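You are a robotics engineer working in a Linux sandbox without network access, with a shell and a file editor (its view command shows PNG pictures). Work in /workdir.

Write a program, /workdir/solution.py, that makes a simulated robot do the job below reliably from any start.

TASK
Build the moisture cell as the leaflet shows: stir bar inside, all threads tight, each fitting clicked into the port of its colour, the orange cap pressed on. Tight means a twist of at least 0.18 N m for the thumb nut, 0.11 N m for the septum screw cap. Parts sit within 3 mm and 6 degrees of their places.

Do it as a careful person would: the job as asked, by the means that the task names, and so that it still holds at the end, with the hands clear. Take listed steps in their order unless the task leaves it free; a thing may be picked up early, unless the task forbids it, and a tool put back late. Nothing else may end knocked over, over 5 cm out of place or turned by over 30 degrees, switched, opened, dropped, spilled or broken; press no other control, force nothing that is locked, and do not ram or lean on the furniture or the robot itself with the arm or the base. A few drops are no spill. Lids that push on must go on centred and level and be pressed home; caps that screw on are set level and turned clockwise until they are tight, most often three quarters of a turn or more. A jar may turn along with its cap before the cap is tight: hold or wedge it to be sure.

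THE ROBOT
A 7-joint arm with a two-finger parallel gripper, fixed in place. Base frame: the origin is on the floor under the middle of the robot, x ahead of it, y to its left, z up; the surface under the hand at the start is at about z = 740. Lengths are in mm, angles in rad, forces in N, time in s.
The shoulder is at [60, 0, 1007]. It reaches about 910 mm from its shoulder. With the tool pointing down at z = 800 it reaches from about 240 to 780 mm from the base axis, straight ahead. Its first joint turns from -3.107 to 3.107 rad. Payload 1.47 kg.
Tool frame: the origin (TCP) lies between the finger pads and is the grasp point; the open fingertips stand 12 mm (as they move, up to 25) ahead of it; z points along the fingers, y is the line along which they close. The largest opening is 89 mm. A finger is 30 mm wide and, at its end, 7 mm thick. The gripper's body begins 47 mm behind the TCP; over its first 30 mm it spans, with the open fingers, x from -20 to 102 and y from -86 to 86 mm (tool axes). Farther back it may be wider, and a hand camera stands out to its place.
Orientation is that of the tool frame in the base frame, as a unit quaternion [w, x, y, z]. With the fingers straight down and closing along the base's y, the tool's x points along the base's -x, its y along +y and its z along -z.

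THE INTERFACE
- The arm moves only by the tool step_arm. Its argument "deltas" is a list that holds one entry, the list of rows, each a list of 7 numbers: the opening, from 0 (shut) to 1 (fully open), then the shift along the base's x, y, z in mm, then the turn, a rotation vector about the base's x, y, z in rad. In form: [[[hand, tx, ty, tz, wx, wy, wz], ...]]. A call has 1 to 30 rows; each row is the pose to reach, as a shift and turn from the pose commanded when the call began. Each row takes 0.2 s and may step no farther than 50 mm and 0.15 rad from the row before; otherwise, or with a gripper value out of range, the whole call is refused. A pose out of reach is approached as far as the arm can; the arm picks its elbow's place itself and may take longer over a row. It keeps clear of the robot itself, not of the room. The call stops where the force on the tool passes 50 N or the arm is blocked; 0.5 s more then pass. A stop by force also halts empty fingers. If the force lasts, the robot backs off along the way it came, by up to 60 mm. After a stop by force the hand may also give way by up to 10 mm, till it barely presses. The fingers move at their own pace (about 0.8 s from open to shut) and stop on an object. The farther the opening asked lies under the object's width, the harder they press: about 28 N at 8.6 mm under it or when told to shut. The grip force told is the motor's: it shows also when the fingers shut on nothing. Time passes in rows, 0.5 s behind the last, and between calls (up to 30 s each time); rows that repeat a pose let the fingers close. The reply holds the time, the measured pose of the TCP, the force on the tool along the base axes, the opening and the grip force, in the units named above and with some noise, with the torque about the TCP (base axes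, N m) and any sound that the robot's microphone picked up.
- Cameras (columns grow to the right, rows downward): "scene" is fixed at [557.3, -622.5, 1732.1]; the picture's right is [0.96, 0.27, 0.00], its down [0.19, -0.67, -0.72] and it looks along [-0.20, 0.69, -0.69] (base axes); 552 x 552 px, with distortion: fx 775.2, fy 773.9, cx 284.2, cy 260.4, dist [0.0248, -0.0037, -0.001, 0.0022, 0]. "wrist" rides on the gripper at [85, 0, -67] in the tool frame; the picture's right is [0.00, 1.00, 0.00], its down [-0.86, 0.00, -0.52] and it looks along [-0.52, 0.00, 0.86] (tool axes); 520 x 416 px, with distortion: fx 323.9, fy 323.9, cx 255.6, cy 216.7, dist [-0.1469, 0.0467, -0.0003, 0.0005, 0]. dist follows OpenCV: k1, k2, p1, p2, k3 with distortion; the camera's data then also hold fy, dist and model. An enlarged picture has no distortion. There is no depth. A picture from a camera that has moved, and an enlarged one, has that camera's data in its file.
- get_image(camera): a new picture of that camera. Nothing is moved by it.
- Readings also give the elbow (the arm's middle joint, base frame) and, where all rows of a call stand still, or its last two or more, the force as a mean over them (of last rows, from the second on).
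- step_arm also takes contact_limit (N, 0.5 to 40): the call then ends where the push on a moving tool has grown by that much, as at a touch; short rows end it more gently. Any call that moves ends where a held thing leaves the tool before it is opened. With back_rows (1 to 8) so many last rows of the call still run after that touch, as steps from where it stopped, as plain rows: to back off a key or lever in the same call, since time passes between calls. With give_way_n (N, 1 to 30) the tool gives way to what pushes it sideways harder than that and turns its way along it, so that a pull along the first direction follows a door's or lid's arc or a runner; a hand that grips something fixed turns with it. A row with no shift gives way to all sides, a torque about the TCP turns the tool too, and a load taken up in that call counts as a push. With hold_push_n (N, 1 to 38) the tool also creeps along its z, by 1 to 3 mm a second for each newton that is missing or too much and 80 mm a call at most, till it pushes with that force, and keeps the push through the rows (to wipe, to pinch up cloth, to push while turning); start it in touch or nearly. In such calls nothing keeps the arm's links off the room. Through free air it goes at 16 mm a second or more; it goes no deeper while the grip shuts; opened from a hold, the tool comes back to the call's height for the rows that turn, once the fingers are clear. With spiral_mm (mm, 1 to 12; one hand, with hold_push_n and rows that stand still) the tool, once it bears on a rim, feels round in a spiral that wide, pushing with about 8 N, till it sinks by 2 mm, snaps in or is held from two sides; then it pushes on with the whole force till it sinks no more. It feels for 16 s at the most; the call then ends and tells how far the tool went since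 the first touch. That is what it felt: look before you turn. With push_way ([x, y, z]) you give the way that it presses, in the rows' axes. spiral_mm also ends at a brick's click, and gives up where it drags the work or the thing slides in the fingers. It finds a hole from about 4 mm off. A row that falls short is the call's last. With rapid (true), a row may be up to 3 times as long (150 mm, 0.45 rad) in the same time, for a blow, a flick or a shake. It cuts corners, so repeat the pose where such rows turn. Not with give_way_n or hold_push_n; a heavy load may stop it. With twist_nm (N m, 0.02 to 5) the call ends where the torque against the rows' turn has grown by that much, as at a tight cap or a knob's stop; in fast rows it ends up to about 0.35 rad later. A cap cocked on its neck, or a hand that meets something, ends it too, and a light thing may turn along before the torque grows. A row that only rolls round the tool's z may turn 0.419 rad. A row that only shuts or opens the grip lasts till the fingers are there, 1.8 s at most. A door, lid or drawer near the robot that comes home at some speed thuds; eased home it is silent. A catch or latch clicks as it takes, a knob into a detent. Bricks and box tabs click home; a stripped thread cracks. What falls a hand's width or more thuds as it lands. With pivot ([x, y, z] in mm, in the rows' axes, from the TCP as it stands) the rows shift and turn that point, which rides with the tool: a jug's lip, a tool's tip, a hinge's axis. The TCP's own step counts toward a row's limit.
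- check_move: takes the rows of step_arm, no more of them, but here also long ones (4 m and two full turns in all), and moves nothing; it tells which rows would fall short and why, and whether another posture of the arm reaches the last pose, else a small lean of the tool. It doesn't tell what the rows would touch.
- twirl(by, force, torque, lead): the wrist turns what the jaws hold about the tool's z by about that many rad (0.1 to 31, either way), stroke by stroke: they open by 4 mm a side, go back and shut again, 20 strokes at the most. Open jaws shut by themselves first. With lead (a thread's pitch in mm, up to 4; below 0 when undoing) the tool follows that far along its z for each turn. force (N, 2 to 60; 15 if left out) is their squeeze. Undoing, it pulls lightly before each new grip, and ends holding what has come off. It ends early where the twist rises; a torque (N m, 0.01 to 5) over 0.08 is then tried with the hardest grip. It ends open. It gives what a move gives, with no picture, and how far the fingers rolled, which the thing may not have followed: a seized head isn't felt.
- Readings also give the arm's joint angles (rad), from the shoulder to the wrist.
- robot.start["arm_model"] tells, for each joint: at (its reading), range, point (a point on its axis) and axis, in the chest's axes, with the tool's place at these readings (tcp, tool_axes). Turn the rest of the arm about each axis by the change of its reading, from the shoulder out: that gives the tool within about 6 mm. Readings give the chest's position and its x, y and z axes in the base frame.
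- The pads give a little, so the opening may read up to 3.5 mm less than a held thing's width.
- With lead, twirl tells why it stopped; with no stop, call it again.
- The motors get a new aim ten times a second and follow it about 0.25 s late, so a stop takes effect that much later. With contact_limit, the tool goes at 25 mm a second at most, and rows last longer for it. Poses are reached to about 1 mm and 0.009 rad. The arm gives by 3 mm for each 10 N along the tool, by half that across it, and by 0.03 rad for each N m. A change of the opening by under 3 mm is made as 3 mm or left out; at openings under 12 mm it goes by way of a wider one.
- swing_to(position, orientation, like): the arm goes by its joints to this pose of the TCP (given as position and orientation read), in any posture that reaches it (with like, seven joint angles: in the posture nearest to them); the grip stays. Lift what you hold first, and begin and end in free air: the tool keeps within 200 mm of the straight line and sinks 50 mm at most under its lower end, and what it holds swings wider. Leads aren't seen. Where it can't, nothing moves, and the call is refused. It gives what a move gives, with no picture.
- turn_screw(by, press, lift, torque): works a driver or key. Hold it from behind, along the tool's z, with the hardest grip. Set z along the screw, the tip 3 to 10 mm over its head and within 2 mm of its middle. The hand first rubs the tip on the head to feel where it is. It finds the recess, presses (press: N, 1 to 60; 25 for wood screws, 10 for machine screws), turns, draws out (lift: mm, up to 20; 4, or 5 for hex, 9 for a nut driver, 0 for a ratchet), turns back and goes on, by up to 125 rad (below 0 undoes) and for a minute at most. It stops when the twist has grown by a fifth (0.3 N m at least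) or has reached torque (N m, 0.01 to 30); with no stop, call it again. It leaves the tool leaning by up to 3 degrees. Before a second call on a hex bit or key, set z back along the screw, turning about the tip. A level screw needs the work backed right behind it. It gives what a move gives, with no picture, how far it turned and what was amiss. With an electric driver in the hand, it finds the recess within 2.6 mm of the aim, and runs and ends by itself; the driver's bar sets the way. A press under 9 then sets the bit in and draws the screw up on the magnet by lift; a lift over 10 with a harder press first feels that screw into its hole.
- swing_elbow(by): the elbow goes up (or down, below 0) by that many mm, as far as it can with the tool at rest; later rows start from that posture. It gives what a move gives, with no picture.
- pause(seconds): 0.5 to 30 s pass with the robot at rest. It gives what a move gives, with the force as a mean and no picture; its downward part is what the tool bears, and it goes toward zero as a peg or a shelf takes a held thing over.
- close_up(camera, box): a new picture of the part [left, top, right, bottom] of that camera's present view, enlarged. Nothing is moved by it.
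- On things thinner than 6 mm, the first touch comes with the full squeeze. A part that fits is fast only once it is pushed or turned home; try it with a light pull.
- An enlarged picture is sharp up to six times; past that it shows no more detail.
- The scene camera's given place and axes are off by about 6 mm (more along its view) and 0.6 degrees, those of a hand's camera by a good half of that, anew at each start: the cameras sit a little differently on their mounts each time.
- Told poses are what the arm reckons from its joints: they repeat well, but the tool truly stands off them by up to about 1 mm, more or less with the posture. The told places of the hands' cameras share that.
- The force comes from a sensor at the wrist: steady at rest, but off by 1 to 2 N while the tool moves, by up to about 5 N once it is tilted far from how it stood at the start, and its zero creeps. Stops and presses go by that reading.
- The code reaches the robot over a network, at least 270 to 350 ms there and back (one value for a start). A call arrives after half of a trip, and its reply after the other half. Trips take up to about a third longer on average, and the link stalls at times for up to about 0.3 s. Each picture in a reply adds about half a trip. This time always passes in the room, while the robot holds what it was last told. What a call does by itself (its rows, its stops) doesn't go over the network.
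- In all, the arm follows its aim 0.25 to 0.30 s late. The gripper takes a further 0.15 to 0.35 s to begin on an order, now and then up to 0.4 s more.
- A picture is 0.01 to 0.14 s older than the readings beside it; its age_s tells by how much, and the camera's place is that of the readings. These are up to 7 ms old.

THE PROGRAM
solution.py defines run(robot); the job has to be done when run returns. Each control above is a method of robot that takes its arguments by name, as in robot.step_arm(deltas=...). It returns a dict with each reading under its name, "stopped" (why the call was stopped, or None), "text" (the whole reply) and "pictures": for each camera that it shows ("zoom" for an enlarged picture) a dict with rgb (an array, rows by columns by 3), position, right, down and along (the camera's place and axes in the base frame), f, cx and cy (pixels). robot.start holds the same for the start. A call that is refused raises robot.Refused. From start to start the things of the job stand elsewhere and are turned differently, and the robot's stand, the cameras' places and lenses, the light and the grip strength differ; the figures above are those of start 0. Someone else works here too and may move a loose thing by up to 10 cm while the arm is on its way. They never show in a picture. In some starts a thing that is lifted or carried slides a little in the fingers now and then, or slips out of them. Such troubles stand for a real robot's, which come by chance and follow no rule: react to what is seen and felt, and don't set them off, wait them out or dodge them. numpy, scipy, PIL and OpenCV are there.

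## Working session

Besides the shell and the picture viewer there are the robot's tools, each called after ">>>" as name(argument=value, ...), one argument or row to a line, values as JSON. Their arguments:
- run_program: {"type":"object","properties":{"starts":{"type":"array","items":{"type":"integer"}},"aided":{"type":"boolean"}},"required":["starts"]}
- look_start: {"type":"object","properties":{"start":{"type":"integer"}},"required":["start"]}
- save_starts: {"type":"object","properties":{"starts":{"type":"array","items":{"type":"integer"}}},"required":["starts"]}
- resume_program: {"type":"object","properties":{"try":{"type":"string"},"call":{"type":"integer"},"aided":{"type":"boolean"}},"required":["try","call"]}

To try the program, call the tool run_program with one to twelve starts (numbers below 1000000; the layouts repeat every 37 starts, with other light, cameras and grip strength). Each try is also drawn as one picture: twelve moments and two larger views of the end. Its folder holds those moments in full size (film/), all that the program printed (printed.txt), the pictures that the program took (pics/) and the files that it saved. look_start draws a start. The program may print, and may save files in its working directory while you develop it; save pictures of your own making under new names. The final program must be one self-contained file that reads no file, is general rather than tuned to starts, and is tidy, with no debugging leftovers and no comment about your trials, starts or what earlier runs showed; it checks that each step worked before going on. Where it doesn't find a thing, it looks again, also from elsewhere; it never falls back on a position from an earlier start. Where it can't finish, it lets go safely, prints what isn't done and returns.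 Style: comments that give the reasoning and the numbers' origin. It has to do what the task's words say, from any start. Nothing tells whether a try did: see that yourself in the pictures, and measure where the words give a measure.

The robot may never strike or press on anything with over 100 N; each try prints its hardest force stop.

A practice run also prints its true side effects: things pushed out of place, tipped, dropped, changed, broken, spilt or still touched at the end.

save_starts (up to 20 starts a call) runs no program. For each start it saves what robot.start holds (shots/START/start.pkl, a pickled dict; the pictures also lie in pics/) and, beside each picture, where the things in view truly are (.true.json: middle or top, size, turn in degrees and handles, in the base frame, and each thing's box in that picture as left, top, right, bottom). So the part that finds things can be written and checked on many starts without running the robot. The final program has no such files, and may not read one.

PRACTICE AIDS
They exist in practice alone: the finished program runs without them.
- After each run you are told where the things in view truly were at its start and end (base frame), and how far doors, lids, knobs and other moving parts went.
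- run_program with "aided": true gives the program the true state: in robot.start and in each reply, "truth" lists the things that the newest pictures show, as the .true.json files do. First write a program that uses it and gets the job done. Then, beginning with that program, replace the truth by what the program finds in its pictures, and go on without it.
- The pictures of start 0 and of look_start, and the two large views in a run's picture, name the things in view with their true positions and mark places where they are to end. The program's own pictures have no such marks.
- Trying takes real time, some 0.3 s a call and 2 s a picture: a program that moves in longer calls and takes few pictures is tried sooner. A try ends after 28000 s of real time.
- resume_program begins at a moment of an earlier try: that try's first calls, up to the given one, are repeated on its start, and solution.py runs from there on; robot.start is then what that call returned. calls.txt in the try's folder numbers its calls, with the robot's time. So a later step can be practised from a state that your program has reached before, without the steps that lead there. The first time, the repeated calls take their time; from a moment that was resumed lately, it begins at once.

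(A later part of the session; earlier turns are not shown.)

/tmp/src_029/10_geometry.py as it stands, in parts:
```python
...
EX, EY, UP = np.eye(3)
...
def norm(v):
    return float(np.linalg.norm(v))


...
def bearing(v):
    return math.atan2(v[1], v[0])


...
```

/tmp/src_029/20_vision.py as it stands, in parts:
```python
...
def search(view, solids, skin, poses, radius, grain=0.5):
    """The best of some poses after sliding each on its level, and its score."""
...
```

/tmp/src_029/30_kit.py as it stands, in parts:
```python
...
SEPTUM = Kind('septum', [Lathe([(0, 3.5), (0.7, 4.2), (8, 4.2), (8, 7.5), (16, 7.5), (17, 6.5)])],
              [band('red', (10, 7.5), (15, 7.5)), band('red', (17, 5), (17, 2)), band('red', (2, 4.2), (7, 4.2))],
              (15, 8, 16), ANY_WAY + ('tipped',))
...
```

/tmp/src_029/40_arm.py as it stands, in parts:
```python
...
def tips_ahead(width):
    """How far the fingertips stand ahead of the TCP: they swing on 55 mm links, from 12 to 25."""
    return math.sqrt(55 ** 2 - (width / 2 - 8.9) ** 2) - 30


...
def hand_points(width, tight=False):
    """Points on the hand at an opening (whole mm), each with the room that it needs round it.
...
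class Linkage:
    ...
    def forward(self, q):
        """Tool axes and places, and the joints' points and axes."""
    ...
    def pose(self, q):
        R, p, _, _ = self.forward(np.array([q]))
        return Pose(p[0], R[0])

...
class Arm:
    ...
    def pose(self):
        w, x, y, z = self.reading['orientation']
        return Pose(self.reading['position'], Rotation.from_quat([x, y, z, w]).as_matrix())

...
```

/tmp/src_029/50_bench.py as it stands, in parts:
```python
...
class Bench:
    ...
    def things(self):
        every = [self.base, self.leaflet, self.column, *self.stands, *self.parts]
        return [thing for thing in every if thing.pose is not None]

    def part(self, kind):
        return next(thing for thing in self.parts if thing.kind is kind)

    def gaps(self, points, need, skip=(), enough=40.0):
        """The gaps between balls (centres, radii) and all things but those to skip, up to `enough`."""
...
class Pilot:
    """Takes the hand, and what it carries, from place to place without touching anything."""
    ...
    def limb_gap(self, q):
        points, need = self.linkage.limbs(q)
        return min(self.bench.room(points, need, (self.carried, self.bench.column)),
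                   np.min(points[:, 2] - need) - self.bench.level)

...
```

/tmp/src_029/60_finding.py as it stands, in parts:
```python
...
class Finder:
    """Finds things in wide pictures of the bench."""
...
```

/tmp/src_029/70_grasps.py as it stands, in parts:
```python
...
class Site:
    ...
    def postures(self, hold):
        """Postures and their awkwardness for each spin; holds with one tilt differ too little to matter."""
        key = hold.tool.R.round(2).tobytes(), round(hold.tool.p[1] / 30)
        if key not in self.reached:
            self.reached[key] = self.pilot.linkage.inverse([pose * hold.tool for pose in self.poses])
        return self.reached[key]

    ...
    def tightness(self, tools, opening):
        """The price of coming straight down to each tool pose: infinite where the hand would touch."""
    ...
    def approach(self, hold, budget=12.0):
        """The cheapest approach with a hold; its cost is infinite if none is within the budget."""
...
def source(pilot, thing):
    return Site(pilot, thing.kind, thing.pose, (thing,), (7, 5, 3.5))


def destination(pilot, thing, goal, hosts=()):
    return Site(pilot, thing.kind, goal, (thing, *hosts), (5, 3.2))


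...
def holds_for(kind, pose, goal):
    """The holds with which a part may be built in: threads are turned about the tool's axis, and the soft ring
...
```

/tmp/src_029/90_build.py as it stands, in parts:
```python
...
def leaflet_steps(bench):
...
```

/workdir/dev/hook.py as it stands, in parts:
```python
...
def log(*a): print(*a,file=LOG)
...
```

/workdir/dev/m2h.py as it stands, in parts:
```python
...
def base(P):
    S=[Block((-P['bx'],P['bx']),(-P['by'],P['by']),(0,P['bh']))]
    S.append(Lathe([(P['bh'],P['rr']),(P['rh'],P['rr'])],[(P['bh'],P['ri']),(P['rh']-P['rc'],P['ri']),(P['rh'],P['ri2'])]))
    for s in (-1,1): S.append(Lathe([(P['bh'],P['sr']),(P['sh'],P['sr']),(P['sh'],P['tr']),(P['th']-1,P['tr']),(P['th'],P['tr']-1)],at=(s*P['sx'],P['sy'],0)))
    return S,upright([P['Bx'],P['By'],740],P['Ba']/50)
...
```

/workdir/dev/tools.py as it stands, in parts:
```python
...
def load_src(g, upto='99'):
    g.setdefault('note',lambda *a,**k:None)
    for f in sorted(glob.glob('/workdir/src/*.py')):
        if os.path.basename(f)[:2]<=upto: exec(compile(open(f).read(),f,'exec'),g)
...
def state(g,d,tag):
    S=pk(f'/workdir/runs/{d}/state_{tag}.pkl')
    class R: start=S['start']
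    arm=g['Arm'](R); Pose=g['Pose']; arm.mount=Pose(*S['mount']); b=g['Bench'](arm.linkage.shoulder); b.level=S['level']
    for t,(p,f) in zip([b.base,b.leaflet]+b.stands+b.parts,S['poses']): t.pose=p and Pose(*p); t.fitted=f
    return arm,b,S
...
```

```bash
cd /workdir; for f in $(grep -l REFUSED runs/02[89]*/log.txt); do echo $f; grep -B1 -A1 REFUSED $f | grep -v "^--" | grep -v TROUBLE | sed -e 's/F \[.*q \[/q [/' | cut -c1-170 | head -8; done
```

```text
runs/028_start74/log.txt
406 swing_to {} t 1027.2 p [555.8, 84.7, 844.2] q [0.248, 0.155, 0.037, 2.566, 0.489, -0.197, 0.757] dq 0.13 5.9s
406 swing_to REFUSED swing_to was refused: it found no way there; nothing moved
407 swing_to {} t 1029.8 p [493.3, 213.1, 895.4] q [0.482, -0.065, -0.012, 2.515, 0.595, 0.255, 1.257] dq 0.03 6.5s
runs/028_start76/log.txt
442 swing_to {} t 1137.5 p [552.8, 96.1, 843.4] q [0.271, 0.154, 0.019, 2.578, 0.405, -0.208, 0.829] dq 0.05 5.6s
442 swing_to REFUSED swing_to was refused: it found no way there; nothing moved
443 swing_to {} t 1140.1 p [491.9, 213.2, 893.4] q [0.421, -0.063, 0.049, 2.517, 0.572, 0.258, 1.272] dq 0.04 6.5s
runs/028_start77/log.txt
244 swing_to {} t 804.2 p [477.7, 240.5, 1037.2] q [0.604, -0.195, 0.307, 2.426, 1.665, -0.485, -1.234] dq 0.02 7.2s
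244 swing_to REFUSED swing_to was refused: it found no way there; nothing moved
244 swing_to REFUSED swing_to was refused: it found no way there; nothing moved
245 swing_to {} t 806.3 p [495.1, 368.6, 1066.7] q [0.607, -0.07, 0.316, 2.224, 1.463, -0.209, -1.288] dq 0.07 2.7s
runs/028_start79/log.txt
401 swing_to {} t 1059.5 p [694.0, 204.0, 882.9] q [0.309, 0.773, 0.003, 1.164, -0.002, 1.203, 0.569] dq 0.00 5.8s
401 swing_to REFUSED swing_to was refused: it found no way there; nothing moved
402 swing_to {} t 1063.3 p [544.5, 259.6, 945.3] q [0.194, 0.473, 0.007, 1.595, 0.733, 1.454, -0.82] dq 0.00 6.5s
runs/028_start80/log.txt
218 step_arm (1, array([ 0.,  0.,  0., 30.,  0.,  0.,  0.]), {}) t 683.1 p [232.5, 779.4, 807.2] F [0.5, -0.1, 0.2] T [-0.01, 0.07, 0.04] w 14.9 28.0 5.0s
218 swing_to REFUSED swing_to was refused: it found no way there; nothing moved
219 swing_to {} t 686.5 p [365.7, 700.4, 835.1] q [1.15, 0.974, 0.058, 1.065, -0.22, 0.782, -1.674] dq 0.02 6.1s
220 swing_to {} t 688.5 p [434.7, 607.1, 873.0] q [0.981, 0.918, 0.044, 0.967, 0.012, 1.161, -0.787] dq 0.01 4.4s
220 swing_to REFUSED swing_to was refused: it found no way there; nothing moved
221 swing_to {} t 690.9 p [455.2, 520.9, 932.9] q [0.838, 0.853, -0.03, 0.885, 0.286, 1.536, 0.082] dq 0.06 5.5s
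runs/028_start82/log.txt
224 swing_to {} t 799.4 p [614.0, 391.7, 930.4] q [0.581, 0.405, 0.014, 1.943, -0.269, 0.093, -0.979] dq 0.03 8.0s
224 swing_to REFUSED swing_to was refused: it found no way there; nothing moved
225 swing_to {} t 801.3 p [532.6, 403.7, 987.4] q [0.637, 0.166, 0.065, 2.286, -0.021, -0.246, -0.599] dq 0.15 3.7s
runs/028_start90/log.txt
40 step_arm (1, array([ 0.83,  0.  ,  0.  , 30.  ,  0.  ,  0.  ,  0.  ]), {}) t 103.2 p [176.6, 799.9, 832.8] F [0.0, 0.2, -0.6] T [-0.08, 0.0, 0.0] w 83.6 25.6 7.7s
40 swing_to REFUSED swing_to was refused: it found no way there; nothing moved
41 swing_to {} t 105.8 p [229.3, 741.5, 862.6] q [1.323, 0.934, 0.0, 1.049, 0.127, 0.846, 1.778] dq 0.02 7.1s
452 step_arm (2, array([ 0.,  0.,  0., 45.,  0.,  0.,  0.]), {}) t 1304.2 p [606.5, 474.1, 812.9] F [-0.8, 0.2, 0.2] T [-0.03, -0.1, 0.01] w 20.7 27.7 4.7s
452 swing_to REFUSED swing_to was refused: it found no way there; nothing moved
453 swing_to {} t 1307.3 p [579.0, 534.2, 883.6] q [1.196, 0.827, -0.454, 1.344, -0.173, 0.62, 0.073] dq 0.01 6.1s
runs/029_start112/log.txt
495 swing_to {} t 1226.5 p [433.4, -288.7, 866.0] q [-0.78, 0.262, 0.045, 2.817, -0.145, -0.918, -0.003] dq 0.01 3.8s
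495 swing_to REFUSED swing_to was refused: it found no way there; nothing moved
496 swing_to {} t 1228.4 p [541.5, -131.0, 893.9] q [-0.489, 0.042, 0.154, 2.691, -0.208, -0.387, -0.513] dq 0.12 2.9s
runs/029_start114/log.txt
242 swing_to {} t 777.8 p [477.7, 240.9, 1037.8] q [0.665, -0.195, 0.25, 2.433, 1.641, -0.492, -1.218] dq 0.04 8.7s
242 swing_to REFUSED swing_to was refused: it found no way there; nothing moved
242 swing_to REFUSED swing_to was refused: it found no way there; nothing moved
243 swing_to {} t 779.9 p [494.3, 369.8, 1067.8] q [0.691, -0.075, 0.232, 2.251, 1.347, -0.218, -1.176] dq 0.03 4.0s
runs/029_start115/log.txt
219 swing_to {} t 768.6 p [679.2, 296.2, 954.9] q [0.44, 0.901, 0.014, 0.738, -0.007, 1.497, 0.571] dq 0.00 7.7s
219 swing_to REFUSED swing_to was refused: it found no way there; nothing moved
220 swing_to {} t 771.1 p [571.0, 305.7, 976.4] q [0.826, 0.726, -0.017, 1.11, -0.684, 1.707, 1.312] dq 0.01 6.3s
runs/029_start127/log.txt
35 step_arm (1, array([ 0.83,  0.  ,  0.  , 30.  ,  0.  ,  0.  ,  0.  ]), {}) t 100.9 p [176.0, 795.0, 834.3] F [0.0, -0.7, -0.7] T [0.05, 0.0, 0.02] w 83.6 26.2 5.2s
35 swing_to REFUSED swing_to was refused: it found no way there; nothing moved
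36 swing_to {} t 103.5 p [222.1, 736.1, 864.5] q [1.304, 0.925, 0.012, 1.051, 0.22, 0.887, 1.583] dq 0.02 6.6s
267 swing_to {} t 881.5 p [309.2, 359.9, 810.4] q [2.18, 0.41, -1.382, 2.644, -1.101, -0.344, -1.021] dq 0.01 3.8s
267 swing_to REFUSED swing_to was refused: it found no way there; nothing moved
267 swing_to REFUSED swing_to was refused: it found no way there; nothing moved
268 swing_to {} t 883.7 p [297.5, 356.8, 826.1] q [2.316, 0.478, -1.557, 2.662, -1.227, -0.459, -1.168] dq 0.02 2.8s
268 swing_to REFUSED swing_to was refused: it found no way there; nothing moved
runs/029_start90/log.txt
302 swing_to {} t 907.6 p [307.9, 361.0, 810.2] q [2.175, 0.401, -1.374, 2.655, -1.066, -0.346, -1.058] dq 0.04 2.8s
302 swing_to REFUSED swing_to was refused: it found no way there; nothing moved
302 swing_to REFUSED swing_to was refused: it found no way there; nothing moved
303 swing_to {} t 909.6 p [296.6, 357.6, 824.9] q [2.313, 0.464, -1.545, 2.667, -1.204, -0.449, -1.185] dq 0.01 1.7s
303 swing_to REFUSED swing_to was refused: it found no way there; nothing moved
304 step_arm (2, array([0.39, 0.  , 0.  , 0.  , 0.  , 0.  , 0.  ]), {}) t 912.6 p [296.6, 357.5, 824.7] F [-0.71, -0.11, 0.35] T [0.0, -0.06, -0.01] w 35.2 0.1 4.2s
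304 swing_to REFUSED swing_to was refused: it found no way there; nothing moved
305 swing_to {} t 914.5 p [264.0, 346.5, 824.1] q [2.435, 0.476, -1.649, 2.768, -1.168, -0.541, -1.627] dq 0.02 2.3s
```

```bash
cd /workdir; sed -n 110,146p src/30_kit.py; cat > dev/t60.py <<'E'
from tools import *
load_src(globals())
arm,b,S=state(globals(),'029_start123','06')
pilot=Pilot(arm,b); f=Finder(b); f.area=S['area']
sep=b.part(SEPTUM); print(sep.pose.p, sep.pose.axis, b.base.pose.p, b.base.pose.yaw)
steps=leaflet_steps(b); st=[s for s in steps if s.thing is sep][0]
holds=holds_for(SEPTUM,sep.pose,st.goal); print(len(holds))
end=destination(pilot,sep,st.goal); src=source(pilot,sep)
for h in holds[:40]:
    print('%.2f'%h.cost,h.tool.axis,h.tool(UP*tips_ahead(h.width)),'awk %.1f %.1f'%(src.postures(h)[1].min(),end.postures(h)[1].min()),'%.1f %.1f'%(src.approach(h,30).cost,end.approach(h,30).cost))
E
cd dev; python t60.py
```

```text
           [band('white', (3.5, 4), (21.5, 4)), (np.full(len(BAR_GROUND), 'dim'), BAR_GROUND)], (8, 3, 22), ('lying',))
RING = Kind('seal ring', [Lathe([(0, 46.5), (12, 46.5)], [(0, 43), (9, 43), (9, 38), (12, 38)])],
            [band('brick', (12, 41), (12, 44))], (11.6, 4.8, 12))
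NUT = Kind('thumb nut', [Lathe([(0, 7.75), (5, 7.75), (5, 13.05), (16, 13.05)], [(0, 3.3), (16, 3.3)])],
           [band('dark', (16, 10.5), (16, 6)), band('black', (7, 13.05), (14, 13.05)),
            band('dark', (5, 9), (5, 11))], (26.2, 6.8, 16), ANY_WAY)
SEPTUM = Kind('septum', [Lathe([(0, 3.5), (0.7, 4.2), (8, 4.2), (8, 7.5), (16, 7.5), (17, 6.5)])],
              [band('red', (10, 7.5), (15, 7.5)), band('red', (17, 5), (17, 2)), band('red', (2, 4.2), (7, 4.2))],
              (15, 8, 16), ANY_WAY + ('tipped',))
SCREW_CAP = Kind('septum screw cap', [Lathe([(0, 12), (20.5, 12)], [(0, 8.5), (18, 8.5), (18, 4), (20.5, 4)])],
                 [band('light', (20.5, 9.5), (20.5, 6.5)), band('grey', (3, 12), (18, 12)),
                  band('black', (20.5, 2), (20.5, 1))], (24.2, 3.8, 20.5), ANY_WAY)
TUBE = Kind('drying tube', [Lathe(PLUG + [(16, 10.5), (32, 10.5), (66, 10.35)]), mark(66, 8.55)],
            [band('orange', (19, 10.5), (29, 10.5)), band('light', (36, 10.35), (62, 10.35))],
            (20.8, 16, 66), ('lying', 'upright', 'inverted'))
SIEVE = Kind('sieve cartridge', [Lathe([(0.8, 8), (5.8, 8), (51.8, 8), (56.8, 8)])],
             [band('tan', (9, 8), (49, 8)), band('tan', (56.8, 5.5), (56.8, 2))], (16, 46.5, 57), ('upright', 'lying'))
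CAP = Kind('orange cap', [Lathe([(0, 13.5), (25, 13.5)]), mark(0, 10.7)],
           [band('orange', (3, 13.5), (22, 13.5)), band('orange', (25, 9), (25, 3)), band('orange', (0, 12), (0, 12.2))],
           (27, 3.8, 25), ANY_WAY)
STOPPER = fitting('port stopper', 'yellow')
ELECTRODE = fitting('electrode', 'black', 36, 3, nub=True)
DRAIN = fitting('drain tube', 'green', 36, 2)
DOSER = fitting('dosing tip', 'blue', 36, 2)

# In the order in which they are looked for: what is found can't be mistaken for a later, plainer part.
PARTS = [LID, RING, DRAIN, DOSER, ELECTRODE, STOPPER, TUBE, CAP, SIEVE, SEPTUM, GLASS, NUT, NUT, SCREW_CAP, BAR]

RACK_TOP = 64.0
STANDS = [stand('rack', 81, RACK_TOP, 8, ()), stand('stopper stand', 66, 28, 5.65, (-30, 30)),
          stand('septum stand', 56, 14, 4.8, (-25, 25)), stand('sieve stand', 28.5, 26, 8.75, (0,))]

# The leaflet is a board 420 wide whose top leans 145 back at a height of 265; its origin is the
# middle of its foot. As an obstacle it is a flight of steps that encloses the board and its prop.
LEAFLET_LEAN = Pose((0, 0, 0), turn(-EX * math.atan2(145, 265)))
LEAFLET_FACE = [Block((-210.5, 210.5), (0, 1), (0, 302))]
LEAFLET = Kind('leaflet', [Block((-212, 212), (h * 145 / 265 - 2, 192), (0, h + 19)) for h in range(0, 265, 19)])
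[ 22.07 607.41 746.76] [ 0.06 -1.    0.  ] [514.13 374.02 739.76] -0.7840049620395247
6
6.01 [ 1.  0. -0.] [ 5.  0. 24.] awk 2.2 0.3 2.2 inf
6.61 [ 0.98  0.   -0.2 ] [ 3.  0. 23.] awk 1.6 0.2 1.6 inf
6.76 [ 1.  0. -0.] [ 2.  0. 24.] awk 2.2 0.3 2.2 inf
7.01 [-1.  0. -0.] [-6.  0. 24.] awk 0.0 0.3 0.0 inf
7.61 [-0.98  0.   -0.2 ] [-3.  0. 23.] awk 0.0 0.2 0.0 inf
7.76 [-1.  0. -0.] [-2.  0. 24.] awk 0.0 0.3 0.0 inf
```

```bash
cd /workdir; sed -n 46,72p runs/029_start123/log.txt | cut -c1-220; awk '/plan drying tube \(/{c++} c>=2' runs/029_start90/log.txt | sed -e 's/F \[.*q \[/q [/' | cut -c1-170 | head -30
```

```text
27 step_arm (1, array([1., 0., 0., 1., 0., 0., 0.]), {}) t 71.5 p [507.3, 382.8, 932.3] F [0.2, 0.1, -0.1] T [-0.02, 0.03, 0.0] w 88.9 0.0 39.9s
=== STATE 00 call 27
# park septum
# drag [543.87 461.74 767.03] [-0.14 -0.14 -0.98] [-49.5  49.5   0. ]
28 step_arm (2, array([0., 0., 0., 0., 0., 0., 0.]), {}) t 84.6 p [506.8, 382.7, 932.3] F [0.17, 0.34, -0.12] T [-0.09, 0.01, 0.01] w 0.0 20.9 21.9s
29 swing_to {} t 88.5 p [508.2, 427.1, 826.9] F [-0.2, 0.1, -0.2] T [-0.03, -0.03, 0.01] w 0.0 20.5 q [0.766, 0.836, -0.005, 1.189, 0.0, 1.321, -0.023] dq 0.01 8.8s
30 step_arm (2, array([  0.  ,  35.67,  34.64, -14.87,   0.  ,  -0.01,   0.  ]), {}) t 89.8 p [543.4, 462.2, 812.7] F [0.0, 0.3, 0.2] T [-0.06, 0.0, 0.0] w 0.0 21.1 2.4s
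31 step_arm (10, array([  0.  ,  -0.  ,  -0.  , -45.67,   0.  ,   0.  ,   0.  ]), {'contact_limit': 4.0}) t 92.7 p [543.3, 461.9, 766.8] F [-0.8, -0.3, 0.9] T [-0.03, -0.04, 0.01] w 0.0 20.5 6.4s
32 step_arm (15, array([  0.  , -52.33,  52.33,   0.  ,   0.  ,   0.  ,   0.  ]), {'contact_limit': 6}) t 96.5 p [491.3, 514.4, 766.7] F [0.4, -1.3, 2.2] T [-0.02, -0.01, -0.02] w 0.0 20.7 9.8s
33 step_arm (1, array([ 0.  ,  2.12, -2.12, -0.  ,  0.  ,  0.  ,  0.  ]), {}) t 97.7 p [492.8, 512.1, 767.0] F [-0.5, 0.3, 0.8] T [-0.03, -0.03, 0.01] w 0.0 20.9 3.4s
34 step_arm (2, array([ 0.,  0.,  0., 60.,  0.,  0.,  0.]), {}) t 99.1 p [492.9, 511.8, 826.6] F [-0.1, 0.2, 0.4] T [-0.03, -0.03, 0.0] w 0.0 20.6 3.0s
35 step_arm (3, array([ 0.  ,  0.  ,  0.  , 62.66,  0.  ,  0.  ,  0.  ]), {}) t 100.4 p [492.0, 510.2, 857.3] F [0.1, -0.1, -0.4] T [0.01, 0.01, -0.02] w 0.0 21.2 out of reach, approached as far as the arm can: row 2 (ro
36 step_arm (2, array([1., 0., 0., 0., 0., 0., 0.]), {}) t 102.6 p [492.0, 510.1, 857.3] F [-0.11, 0.02, -0.39] T [-0.04, 0.0, 0.01] w 88.9 0.1 4.4s
37 swing_to {} t 104.7 p [495.6, 541.4, 946.0] F [0.0, 0.8, -0.1] T [-0.09, -0.01, 0.0] w 88.9 0.0 q [0.871, 0.688, 0.037, 1.176, -0.026, 1.103, 0.061] dq 0.03 4.7s
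38 swing_to {} t 106.7 p [438.9, 491.9, 1012.1] F [0.0, 0.0, 0.1] T [-0.01, 0.01, -0.01] w 88.9 0.1 q [0.853, 0.143, 0.065, 1.957, -0.024, 0.501, 0.023] dq 0.07 4.1s
39 get_image None
# find septum 0.57
40 step_arm (2, array([1., 0., 0., 0., 0., 0., 0.]), {}) t 108.7 p [438.8, 492.2, 1011.8] F [0.01, 0.31, 0.02] T [-0.02, 0.02, 0.0] w 88.9 0.1 3.1s
41 swing_to {} t 111.1 p [483.4, 521.6, 871.4] F [-0.1, 0.2, -0.4] T [-0.02, -0.02, 0.0] w 88.9 0.0 q [0.916, 0.749, -0.003, 1.255, -0.087, 1.082, 0.955] dq 0.01 5.0s
42 close_up None
43 swing_to {} t 114.6 p [469.0, 530.2, 871.7] F [0.1, 0.2, -0.4] T [-0.03, 0.0, 0.0] w 88.9 0.1 q [0.874, 0.719, 0.031, 1.311, 0.047, 1.031, -0.695] dq 0.03 5.8s
44 close_up None
45 swing_to {} t 118.1 p [460.0, 516.2, 886.0] F [0.4, 0.0, -0.1] T [-0.01, 0.05, 0.0] w 88.9 0.1 q [0.855, 0.789, 0.049, 1.117, 0.045, 1.304, -2.265] dq 0.05 5.8s
46 step_arm (1, array([  1.  ,   0.27,   0.25, -14.35,   0.  ,  -0.  ,  -0.  ]), {}) t 119.3 p [460.8, 516.6, 872.2] F [-0.3, 0.3, -0.3] T [-0.06, -0.05, 0.0] w 88.9 0.0 2.1s
47 close_up None
# fallen septum 0.54 (array([472.95, 517.71, 746.76]), array([-0.71,  0.71,  0.  ]))
48 step_arm (2, array([0.33, 0.  , 0.  , 0.  , 0.  , 0.  , 0.  ]), {}) t 124.2 p [460.9, 516.5, 872.2] F [-0.08, 0.42, -0.25] T [-0.04, -0.02, -0.01] w 29.2 0.1 8.1s
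# plan drying tube (np.float64(3.2702449195405237), np.float64(2.377404576360815), array([ 0.83,  0.  , -0.56]), array([ 1.,  0., 46.]))
304 step_arm (2, array([0.39, 0.  , 0.  , 0.  , 0.  , 0.  , 0.  ]), {}) t 912.6 p [296.6, 357.5, 824.7] F [-0.71, -0.11, 0.35] T [0.0, -0.06, -0.01] w 35.2 0.1 4.2s
304 swing_to REFUSED swing_to was refused: it found no way there; nothing moved
305 swing_to {} t 914.5 p [264.0, 346.5, 824.1] q [2.435, 0.476, -1.649, 2.768, -1.168, -0.541, -1.627] dq 0.02 2.3s
305 swing_to REFUSED swing_to was refused: it found no way there; nothing moved
305 swing_to REFUSED swing_to was refused: it found no way there; nothing moved
# TROUBLE swing_to was refused: it found no way there; nothing moved
# plan drying tube (np.float64(3.2702449195405237), np.float64(2.377404576360815), array([ 0.83,  0.  , -0.56]), array([ 1.,  0., 46.]))
306 step_arm (2, array([0.39, 0.  , 0.  , 0.  , 0.  , 0.  , 0.  ]), {}) t 917.8 p [264.1, 346.6, 824.1] F [-0.6, -0.01, 0.32] T [-0.02, -0.06, -0.02] w 35.2 0.0 3.7s
306 swing_to REFUSED swing_to was refused: it found no way there; nothing moved
307 swing_to {} t 919.4 p [248.2, 340.9, 825.1] q [2.489, 0.506, -1.695, 2.82, -1.14, -0.611, -1.843] dq 0.04 1.6s
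307 swing_to REFUSED swing_to was refused: it found no way there; nothing moved
307 swing_to REFUSED swing_to was refused: it found no way there; nothing moved
# TROUBLE swing_to was refused: it found no way there; nothing moved
# plan drying tube (np.float64(3.2702449195405237), np.float64(2.377404576360815), array([ 0.83,  0.  , -0.56]), array([ 1.,  0., 46.]))
308 step_arm (2, array([0.39, 0.  , 0.  , 0.  , 0.  , 0.  , 0.  ]), {}) t 922.7 p [248.3, 341.1, 825.2] F [-0.64, -0.16, 0.36] T [0.01, -0.06, -0.02] w 35.2 0.1 3.9s
308 swing_to REFUSED swing_to was refused: it found no way there; nothing moved
308 swing_to REFUSED swing_to was refused: it found no way there; nothing moved
308 swing_to REFUSED swing_to was refused: it found no way there; nothing moved
# TROUBLE swing_to was refused: it found no way there; nothing moved
# plan drying tube (np.float64(3.2702449195405237), np.float64(2.377404576360815), array([ 0.83,  0.  , -0.56]), array([ 1.,  0., 46.]))
309 step_arm (2, array([0.39, 0.  , 0.  , 0.  , 0.  , 0.  , 0.  ]), {}) t 926.4 p [248.3, 341.1, 825.2] F [-0.62, -0.16, 0.38] T [0.0, -0.06, -0.02] w 35.2 0.0 2.8s
309 swing_to REFUSED swing_to was refused: it found no way there; nothing moved
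309 swing_to REFUSED swing_to was refused: it found no way there; nothing moved
309 swing_to REFUSED swing_to was refused: it found no way there; nothing moved
# TROUBLE swing_to was refused: it found no way there; nothing moved
# plan drying tube (np.float64(3.2702449195405237), np.float64(2.377404576360815), array([ 0.83,  0.  , -0.56]), array([ 1.,  0., 46.]))
310 step_arm (2, array([0.39, 0.  , 0.  , 0.  , 0.  , 0.  , 0.  ]), {}) t 930.0 p [248.3, 341.1, 825.2] F [-0.67, -0.16, 0.39] T [0.02, -0.07, -0.02] w 35.2 0.0 3.0s
310 swing_to REFUSED swing_to was refused: it found no way there; nothing moved
310 swing_to REFUSED swing_to was refused: it found no way there; nothing moved
```

```bash
cd /workdir/dev; cat >> t60.py <<'E'
for h in (holds[0],holds[3]):
    P,A=end.postures(h)
    for pose,q,a in zip(end.poses,P,A):
        tool=pose*h.tool
        pts,need=hand_points(round(h.width+6.4))
        who=[(t.kind.name,round(float(min(b.gaps(tool(pts)+UP*l,need,[o for o in b.things() if o is not t]).min() for l in (0,4,20,45))),1)) for t in b.things() if t is not sep]
        print(np.round(bearing(tool.axis),2),'awk %.1f'%a,'tight %.1f'%end.tightness([tool],h.width+6.4)[0],'limb %.0f'%pilot.limb_gap(q),[w for w in who if w[1]<0.5])
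E
python t60.py | tail -48
```

```text
-0.78 awk 0.3 tight inf limb 40 [('base', -2.6), ('thumb nut', -10.0)]
-0.52 awk 0.4 tight inf limb 40 [('thumb nut', -9.6)]
-0.26 awk 0.6 tight inf limb 40 [('thumb nut', -1.1)]
0.0 awk 1.7 tight 0.0 limb 40 []
0.26 awk 2.9 tight 0.0 limb 40 []
0.52 awk inf tight 0.0 limb 19 []
0.79 awk inf tight 0.0 limb 17 []
1.05 awk 2.4 tight 0.0 limb 17 []
1.31 awk 2.0 tight 0.0 limb 40 []
1.57 awk 0.7 tight 0.0 limb 40 []
1.83 awk 0.5 tight inf limb 40 [('thumb nut', -1.1)]
2.1 awk 0.4 tight inf limb 40 [('thumb nut', -9.6)]
2.36 awk 1.1 tight inf limb 40 [('base', -2.6), ('thumb nut', -10.0)]
2.62 awk inf tight inf limb 40 [('base', -3.7), ('thumb nut', -10.0)]
2.88 awk inf tight inf limb 28 [('base', -3.7), ('thumb nut', -9.6)]
-3.14 awk inf tight inf limb -8 [('thumb nut', -10.0)]
-2.88 awk inf tight inf limb -28 [('thumb nut', -1.8)]
-2.62 awk inf tight 0.0 limb -18 []
-2.35 awk inf tight 0.0 limb -1 []
-2.09 awk inf tight 0.0 limb -29 []
-1.83 awk inf tight inf limb -15 [('thumb nut', -1.8)]
-1.57 awk inf tight inf limb 22 [('thumb nut', -10.0)]
-1.31 awk inf tight inf limb 34 [('base', -3.7), ('thumb nut', -9.6)]
-1.05 awk 3.1 tight inf limb 40 [('base', -3.7), ('thumb nut', -10.0)]
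2.36 awk 1.1 tight inf limb 40 [('base', -2.9), ('lid', -8.0), ('thumb nut', -10.0)]
2.62 awk inf tight inf limb 39 [('base', -6.6), ('lid', -8.0), ('thumb nut', -10.3)]
2.88 awk inf tight inf limb 27 [('base', -5.4), ('lid', -8.0), ('thumb nut', -11.3)]
-3.14 awk inf tight inf limb -8 [('base', -0.1), ('lid', -8.0), ('thumb nut', -10.0)]
-2.88 awk inf tight inf limb -29 [('lid', -1.3), ('thumb nut', -2.8)]
-2.62 awk inf tight 0.1 limb -16 []
-2.35 awk inf tight 0.1 limb 0 []
-2.09 awk inf tight 0.1 limb -29 []
-1.83 awk inf tight inf limb -16 [('lid', -1.3), ('thumb nut', -2.8)]
-1.57 awk inf tight inf limb 22 [('base', -0.1), ('lid', -8.0), ('thumb nut', -10.0)]
-1.31 awk inf tight inf limb 33 [('base', -5.4), ('lid', -8.0), ('thumb nut', -11.3)]
-1.05 awk 3.0 tight inf limb 40 [('base', -6.6), ('lid', -8.0), ('thumb nut', -10.3)]
-0.78 awk 0.3 tight inf limb 40 [('base', -2.9), ('lid', -8.0), ('thumb nut', -10.0)]
-0.52 awk 0.4 tight inf limb 40 [('base', 0.3), ('lid', -8.0), ('thumb nut', -10.0)]
-0.26 awk 0.6 tight inf limb 40 [('lid', -8.0), ('thumb nut', -1.1)]
0.0 awk 0.8 tight inf limb 40 [('lid', -8.0)]
0.26 awk 1.2 tight inf limb 40 [('lid', -1.3)]
0.52 awk inf tight 0.1 limb 22 []
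0.79 awk inf tight 0.1 limb 22 []
1.05 awk 1.7 tight 0.1 limb 20 []
1.31 awk 0.9 tight inf limb 40 [('lid', -1.3)]
1.57 awk 0.6 tight inf limb 40 [('lid', -8.0)]
1.83 awk 0.5 tight inf limb 40 [('lid', -8.0), ('thumb nut', -1.1)]
2.1 awk 0.4 tight inf limb 40 [('base', 0.3), ('lid', -8.0), ('thumb nut', -10.0)]
```

View /workdir/runs/029_start123/film.png

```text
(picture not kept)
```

```bash
cd /workdir/dev; cat > t61.py <<'E'
from tools import *
import re
load_src(globals())
arm,b,S=state(globals(),'029_start90','08')
Q=[];N=[]
for f in sorted(glob.glob('/workdir/runs/02[0189]*/log.txt')):
    for l in open(f):
        m=re.search(r' q (\[.*?\]) dq',l)
        if m: Q.append(eval(m.group(1))); N.append(f.split('/')[-2]+':'+l.split()[0])
Q=np.array(Q); L=arm.linkage
R,p,pts,ax=L.forward(Q)
w=pts[:,5]; r=np.linalg.norm((w-L.shoulder)[:,:2],axis=1); d=np.linalg.norm(w-L.shoulder,axis=1)
print(len(Q)); print(np.histogram(np.abs(Q[:,2]),[0,.3,.6,.9,1.2,1.5,2,3]))
for k in np.argsort(-np.abs(Q[:,2]))[:14]: print(N[k],Q[k],'r %.0f d %.0f wz %.0f ez %.0f'%(r[k],d[k],w[k,2],pts[k,3,2]))
print()
for k in np.argsort(r)[:14]: print(N[k],Q[k],'r %.0f d %.0f wz %.0f ez %.0f'%(r[k],d[k],w[k,2],pts[k,3,2]))
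E
python t61.py; cat graph.py
```

```text
5420
(array([5267,   79,   27,   25,   13,    9,    0]), array([0. , 0.3, 0.6, 0.9, 1.2, 1.5, 2. , 3. ]))
028_start90:455 [ 2.43  0.33 -1.74  2.39 -0.29 -0.62 -2.6 ] r 340 d 357 wz 1118 ez 1287
029_start90:307 [ 2.49  0.51 -1.7   2.82 -1.14 -0.61 -1.84] r 234 d 234 wz 1014 ez 1266
029_start127:272 [ 2.47  0.49 -1.68  2.79 -1.17 -0.58 -1.72] r 243 d 243 wz 1018 ez 1268
029_start127:270 [ 2.44  0.48 -1.66  2.77 -1.18 -0.54 -1.61] r 250 d 251 wz 1020 ez 1269
029_start90:305 [ 2.44  0.48 -1.65  2.77 -1.17 -0.54 -1.63] r 249 d 250 wz 1018 ez 1269
029_start130:321 [-0.84  0.43  1.61  2.63  0.12 -0.85  2.64] r 286 d 288 wz 1040 ez 1274
029_start130:301 [-0.82  0.46  1.59  2.64  0.1  -0.88  2.62] r 286 d 287 wz 1036 ez 1270
029_start127:268 [ 2.32  0.48 -1.56  2.66 -1.23 -0.46 -1.17] r 280 d 280 wz 1027 ez 1267
029_start90:303 [ 2.31  0.46 -1.54  2.67 -1.2  -0.45 -1.19] r 278 d 279 wz 1025 ez 1268
029_start124:239 [-1.46  0.26  1.47  2.49  0.04  0.09  2.62] r 324 d 329 wz 1064 ez 1288
029_start127:267 [ 2.18  0.41 -1.38  2.64 -1.1  -0.34 -1.02] r 286 d 286 wz 1012 ez 1272
029_start90:302 [ 2.17  0.4  -1.37  2.65 -1.07 -0.35 -1.06] r 282 d 282 wz 1010 ez 1273
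028_start90:310 [ 2.11  0.45 -1.33  2.44 -0.03 -0.78 -2.68] r 340 d 343 wz 1045 ez 1265
028_start90:371 [ 2.1   0.47 -1.32  2.43 -0.   -0.77 -2.67] r 343 d 345 wz 1044 ez 1262

028_start80:263 [ 0.54 -0.09  0.    2.99 -0.42 -0.37  0.17] r 183 d 184 wz 989 ez 1303
021_start43:291 [ 0.56 -0.08 -0.01  2.99 -0.4  -0.36  0.17] r 184 d 185 wz 989 ez 1303
028_start80:262 [ 1.01 -0.48 -0.53  2.94 -0.76  0.08  0.4 ] r 190 d 198 wz 1061 ez 1287
021_start43:290 [ 0.99 -0.47 -0.48  2.94 -0.7   0.07  0.38] r 191 d 198 wz 1060 ez 1290
029_start129:105 [-0.38 -0.61 -0.04  2.83 -0.03  0.92 -2.4 ] r 194 d 231 wz 1131 ez 1277
021_start43:299 [ 0.54  0.01  0.1   2.95 -0.17 -0.41  0.05] r 194 d 196 wz 978 ez 1300
021_start18:102 [-0.38 -0.61 -0.03  2.83 -0.03  0.93 -2.39] r 195 d 232 wz 1133 ez 1277
021_start18:95 [-0.41 -0.5  -0.01  2.89 -0.01  0.75 -2.42] r 195 d 212 wz 1091 ez 1289
029_start129:97 [-0.42 -0.66  0.    2.77  0.    1.03 -2.41] r 195 d 249 wz 1162 ez 1270
029_start112:346 [-0.26 -0.45 -0.15  2.92 -0.6   0.87 -0.88] r 195 d 206 wz 1074 ez 1293
028_start80:271 [ 0.93 -0.6  -0.28  2.85 -0.31  0.29  0.16] r 196 d 226 wz 1119 ez 1277
029_start129:98 [-0.41 -0.5  -0.01  2.89 -0.01  0.75 -2.4 ] r 196 d 214 wz 1092 ez 1289
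029_start112:484 [-0.55  0.14 -0.1   2.92 -0.02 -0.9   0.02] r 200 d 206 wz 956 ez 1290
029_start112:485 [-0.62  0.51 -0.02  2.82 -0.01 -1.18  0.01] r 201 d 234 wz 886 ez 1237
# can every part be brought to its goal from every rest on the open bench?
from dry import *
import dry as D
def trial(i,k,rest,seed):
    S=world(i); r=Fake(S['start']); B=Build(r); r.B=B; r.snap=0; b=B.bench
    B.arm.mount=Pose(*S['mount']); b.level=S['level']; B.eyes.finder.area=S['area']
    for t,p in zip([b.base,b.leaflet]+b.stands+b.parts,S['poses']): t.pose=p and Pose(*p)
    for s in B.to_do[:k]: s.thing.pose=s.goal; B.seen.add(s)
    B.to_do=B.to_do[k:]; step=B.to_do[0]; t=step.thing; step.secures=None; t.pose=None
    rng=np.random.default_rng(seed); sh=B.arm.linkage.shoulder
    while True:
        p=b.base.pose([rng.uniform(-420,420),rng.uniform(-165,150),0]); pose=b.resting(t.kind,rest,p,rng.uniform(0,6.3))
        if 300<norm((p-sh)[:2])<760 and B.eyes.finder.inside(p)>t.kind.radius+10 and b.room(pose(husk(t.kind)),0)>14: break
    t.pose=pose; OUT.clear(); t0=time.time()
    try: B.fetch(step); res='ok'
    except Trouble as e: res='FAIL %s'%e
    print(i,t.kind.name,rest,'r %.0f'%norm((p-sh)[:2]),res,'%.0fs'%(time.time()-t0),'; '.join(o[:14] for o in OUT),flush=True)
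if __name__=='__main__':
    i=int(sys.argv[1]); kinds=[s.thing.kind for s in leaflet_steps(Bench(np.zeros(3)))]
    for k,kind in enumerate(kinds):
        if k in (5,14): continue
        for rest in kind.rests:
            if rest!='racked' and (rest!=kind.rests[0] or rest=='lying'): trial(i,k,rest,k*7+len(rest)+i)
```

```bash
cd /workdir/dev; cat ed.py; grep -n "best_hold\|parking(" *.py ../src/*.py | grep -v "^t[0-9]" | cut -c1-170; sed -n 1,200p dry.py
```

```text
def sub(f,a,b,n=1):
    p='/workdir/src/'+f; s=open(p).read(); assert s.count(a)>=1,(f,a); assert n!=1 or s.count(a)==1,(f,a,s.count(a)); open(p,'w').write(s.replace(a,b))
def between(f,a,b,new):
    p='/workdir/src/'+f; s=open(p).read(); i=s.index(a); j=s.index(b,i) if b else len(s); open(p,'w').write(s[:i]+new+s[j:])
GEO,VIS,KIT,ARM,BEN,FIN,GRA,EYE,HAN,BUI='10_geometry.py 20_vision.py 30_kit.py 40_arm.py 50_bench.py 60_finding.py 70_grasps.py 80_eyes.py 85_hands.py 90_build.py'.split()
e51.py:63:between(GRA,'def parking_rests(','def parking(','''def parking_rests(thing):
e51.py:381:            plan = best_hold(''','''            if thing.pose is None:
e51.py:385:            plan = best_hold(''')
x1.py:14:        plan=best_hold(holds_for(thing.kind,thing.pose,goal),source(j.pilot,thing),destination(j.pilot,thing,goal,hosts))
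x1.py:17:            pose,hold,taking=parking(j.pilot,j.eyes.finder,thing)
y7.py:12:    hold,taking=best_hold(holds_for(RING,thing.pose,step.goal),source(pilot,thing),end)
../src/70_grasps.py:173:def best_hold(holds, start, end, budget=12.0):
../src/70_grasps.py:240:def parking(pilot, finder, thing):
../src/90_build.py:121:            if plan := parking(self.pilot, self.eyes.finder, thing):
../src/90_build.py:152:            plan = best_hold(holds_for(kind, thing.pose, step.goal), source(self.pilot, thing), end)
# dry run of the whole build with a kinematic stand-in for the robot
from tools import *
import copy, traceback
OUT=[]
def note(*a,show=None):
    if a[0] in('TROUBLE','park','drag'): OUT.append(' '.join(map(str,a)))
    if a[0]=='plan' and a[2] and VERB: OUT.append('%s %.1f+%.1f'%(a[1][:3]+a[1][-3:],a[2][0],a[2][1]))
VERB=0
load_src(globals())
cal=pk('cal.pkl')
class Fake:
    class Refused(Exception): pass
    def __init__(s,start):
        s.start=start; s.L=Linkage(start); s.q=np.array(start['joint angles']); s.pose=s.L.pose(s.q); s.w=88.7; s.n=0; s.heard=''
    def audit(s,pose,w):
        B=s.B; b=B.bench
        if b.base.pose is None: return
        pts=pose(hand_points(round(w))[0]); c=B.pilot.carried
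        for what,P in (('hand',pts),)+((('load',pose(B.pilot.seat(husk(c.kind)))),) if c else ()):
            for t in b.things():
                if t is c or norm(t.middle-pose.p)>t.kind.size+220: continue
                own=t.pose.local(P)
                if t.kind.hull.distance(own).min()>0: continue
                g=min(so.distance(own).min() for so in t.kind.solids)
                cur=B.to_do[0] if B.to_do else None
                if g<-0.3 and not (what=='load' and (t in b.stands or cur and (t is cur.host or t.kind in (RING,GLASS,SEPTUM,LID,SIEVE) and cur.host.kind in (BASE,LID,TUBE) and g>-4))) and not (cur and t is cur.thing and g>-3.5):
                    m='HIT %s/%s in %s'%(what,t.kind.name,cur and cur.thing.kind.name)
                    if not any(o.startswith(m) for o in OUT): OUT.append(m+' %.1f'%g)
    def reply(s,stopped=None,**k):
        s.audit(s.pose,s.w)
        x,y,z,w=Rotation.from_matrix(s.pose.R).as_quat(); s.n+=1; h,s.heard=s.heard,''
        return dict({'position':s.pose.p.tolist(),'orientation':[w,x,y,z],'joint angles':s.q.tolist(),'width':s.w,'wrist_force':[0,0,0],'torque':[0,0,0],'stopped':stopped,'text':h},**k)
    def step_arm(s,deltas,**o):
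        rows=np.array(deltas[0]); assert len(rows)<=30
        d=np.diff(np.vstack([np.zeros(6),rows[:,1:]]),axis=0); assert np.linalg.norm(d[:,:3],axis=1).max()<=50 and np.linalg.norm(d[:,3:],axis=1).max()<=.15
        p0=s.pose
        for r in rows[[len(rows)//2,-1]]:
            want=Pose(p0.p+r[1:4],turn(r[4:])@p0.R); (q,),(c,)=s.L.inverse([want],s.q)
            if c==np.inf:
                e=norm(s.L.pose(q).p-want.p)
                if e>2: OUT.append('SHORT %s by %.0f'%(s.B.to_do[0].thing.kind.name if s.B.to_do else '',e)); want=s.L.pose(q)
            s.q,s.pose=q,want; s.audit(want,s.w)
        w=rows[-1,0]*89
        if s.grasp and w<s.grasp: w=s.grasp
        else: s.grasp=0
        s.w=w
        return s.reply()
    grasp=0
    def swing_to(s,position,orientation,like):
        for q in np.linspace(s.q,like,7)[1:-1]: s.audit(s.L.pose(q),s.w)
        s.q=np.array(like); s.pose=s.L.pose(s.q); return s.reply()
    def twirl(s,by,**k): s.w=s.B.hands.hold.width+12; s.grasp=0; return s.reply('torque asked' if by>10 else None,**{'fingers rolled':by})
class V: screens=[]
Eyes.close_up=lambda s,*a:V()
Eyes.inspect=lambda s,t:t.pose
Eyes.in_hand=lambda s,v:(s.pilot.seat,1)
Eyes.sight=lambda s,h,v:np.zeros(3)
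Eyes.on_cell=lambda s,t,g,h:g
Hands.clinging=lambda s,t:False
def _bar(s,g):
    floor=g.pose(UP*8)
    if not s.pilot.go_to_any([s.arm.viewpoint(floor,250,s.arm.pose.yaw+a,.54) for a in (0,.5,-.5,1,-1)]): OUT.append('nobarview')
    return upright(floor)*Pose(-EX*12.5,turn(EY*math.pi/2))
Eyes.bar_in_glass=_bar
def _push(s,f,p,home):
    if f>30 or s.arm.robot.snap: s.arm.clicked=True
Hands.push=_push
_co=Hands.close_on
def _co2(s,thing,hold,tool,h):
    r=s.arm.robot; g=s.arm.grip
    def grip(o): r.grasp=hold.width; g(o)
    s.arm.grip=grip
    try: _co(s,thing,hold,tool,h)
    finally: s.arm.grip=g
Hands.close_on=_co2
_sh=Hands.shove
def _sh2(s,thing,tool,posture,shift):
    old=thing.pose; _sh(s,thing,tool,posture,shift); thing.pose=old.shifted(shift); s.eyes.lost.pop(thing)
Hands.shove=_sh2
def world(i):
    f=f'/workdir/dev/worlds/{i}.pkl'
    S=pk(f); return S
def dry(i,seed=None):
    S=world(i); r=Fake(S['start']); B=Build(r); r.B=B; r.snap=0; b=B.bench
    def gb():
        B.arm.mount=Pose(*S['mount']); b.level=S['level']; B.eyes.finder.area=S['area']
        for t,p in zip([b.base,b.leaflet]+b.stands+b.parts,S['poses']): t.pose=p and Pose(*p)
        if seed is not None: shuffle(B,np.random.default_rng(seed))
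    B.eyes.get_bearings=gb
    OUT.clear(); t=time.time()
    try: B.build(); B.withdraw(); res='ok'
    except Trouble as e: res='FAIL %s'%e
    except Exception: res=traceback.format_exc()
    print(i,seed,res,r.n,'calls %.0fs'%(time.time()-t),'|','; '.join(OUT),flush=True)
    return B
def shuffle(B,rng):
    b=B.bench; base=b.base.pose; sh=B.arm.linkage.shoulder
    loose=[t for t in b.parts if t.kind.rests[0]!='racked']; old={t:t.pose for t in loose}
    for t in loose: t.pose=None
    for t in sorted(loose,key=lambda t:-t.kind.radius):
        rest='lying' if t.kind in (BAR,TUBE,STOPPER) else 'upright'
        while True:
            p=base([rng.uniform(-420,420),rng.uniform(-165,130),0]); pose=b.resting(t.kind,rest,p,rng.uniform(0,6.3))
            if 300<norm((p-sh)[:2])<735 and B.eyes.finder.inside(p)>t.kind.radius+10 and b.room(pose(husk(t.kind)),0)>14: break
        t.pose=pose
if __name__=='__main__':
    VERB='-v' in sys.argv
    for a in sys.argv[1:]:
        if a!='-v': i,_,s=a.partition(':'); dry(int(i),int(s) if s else None)
```

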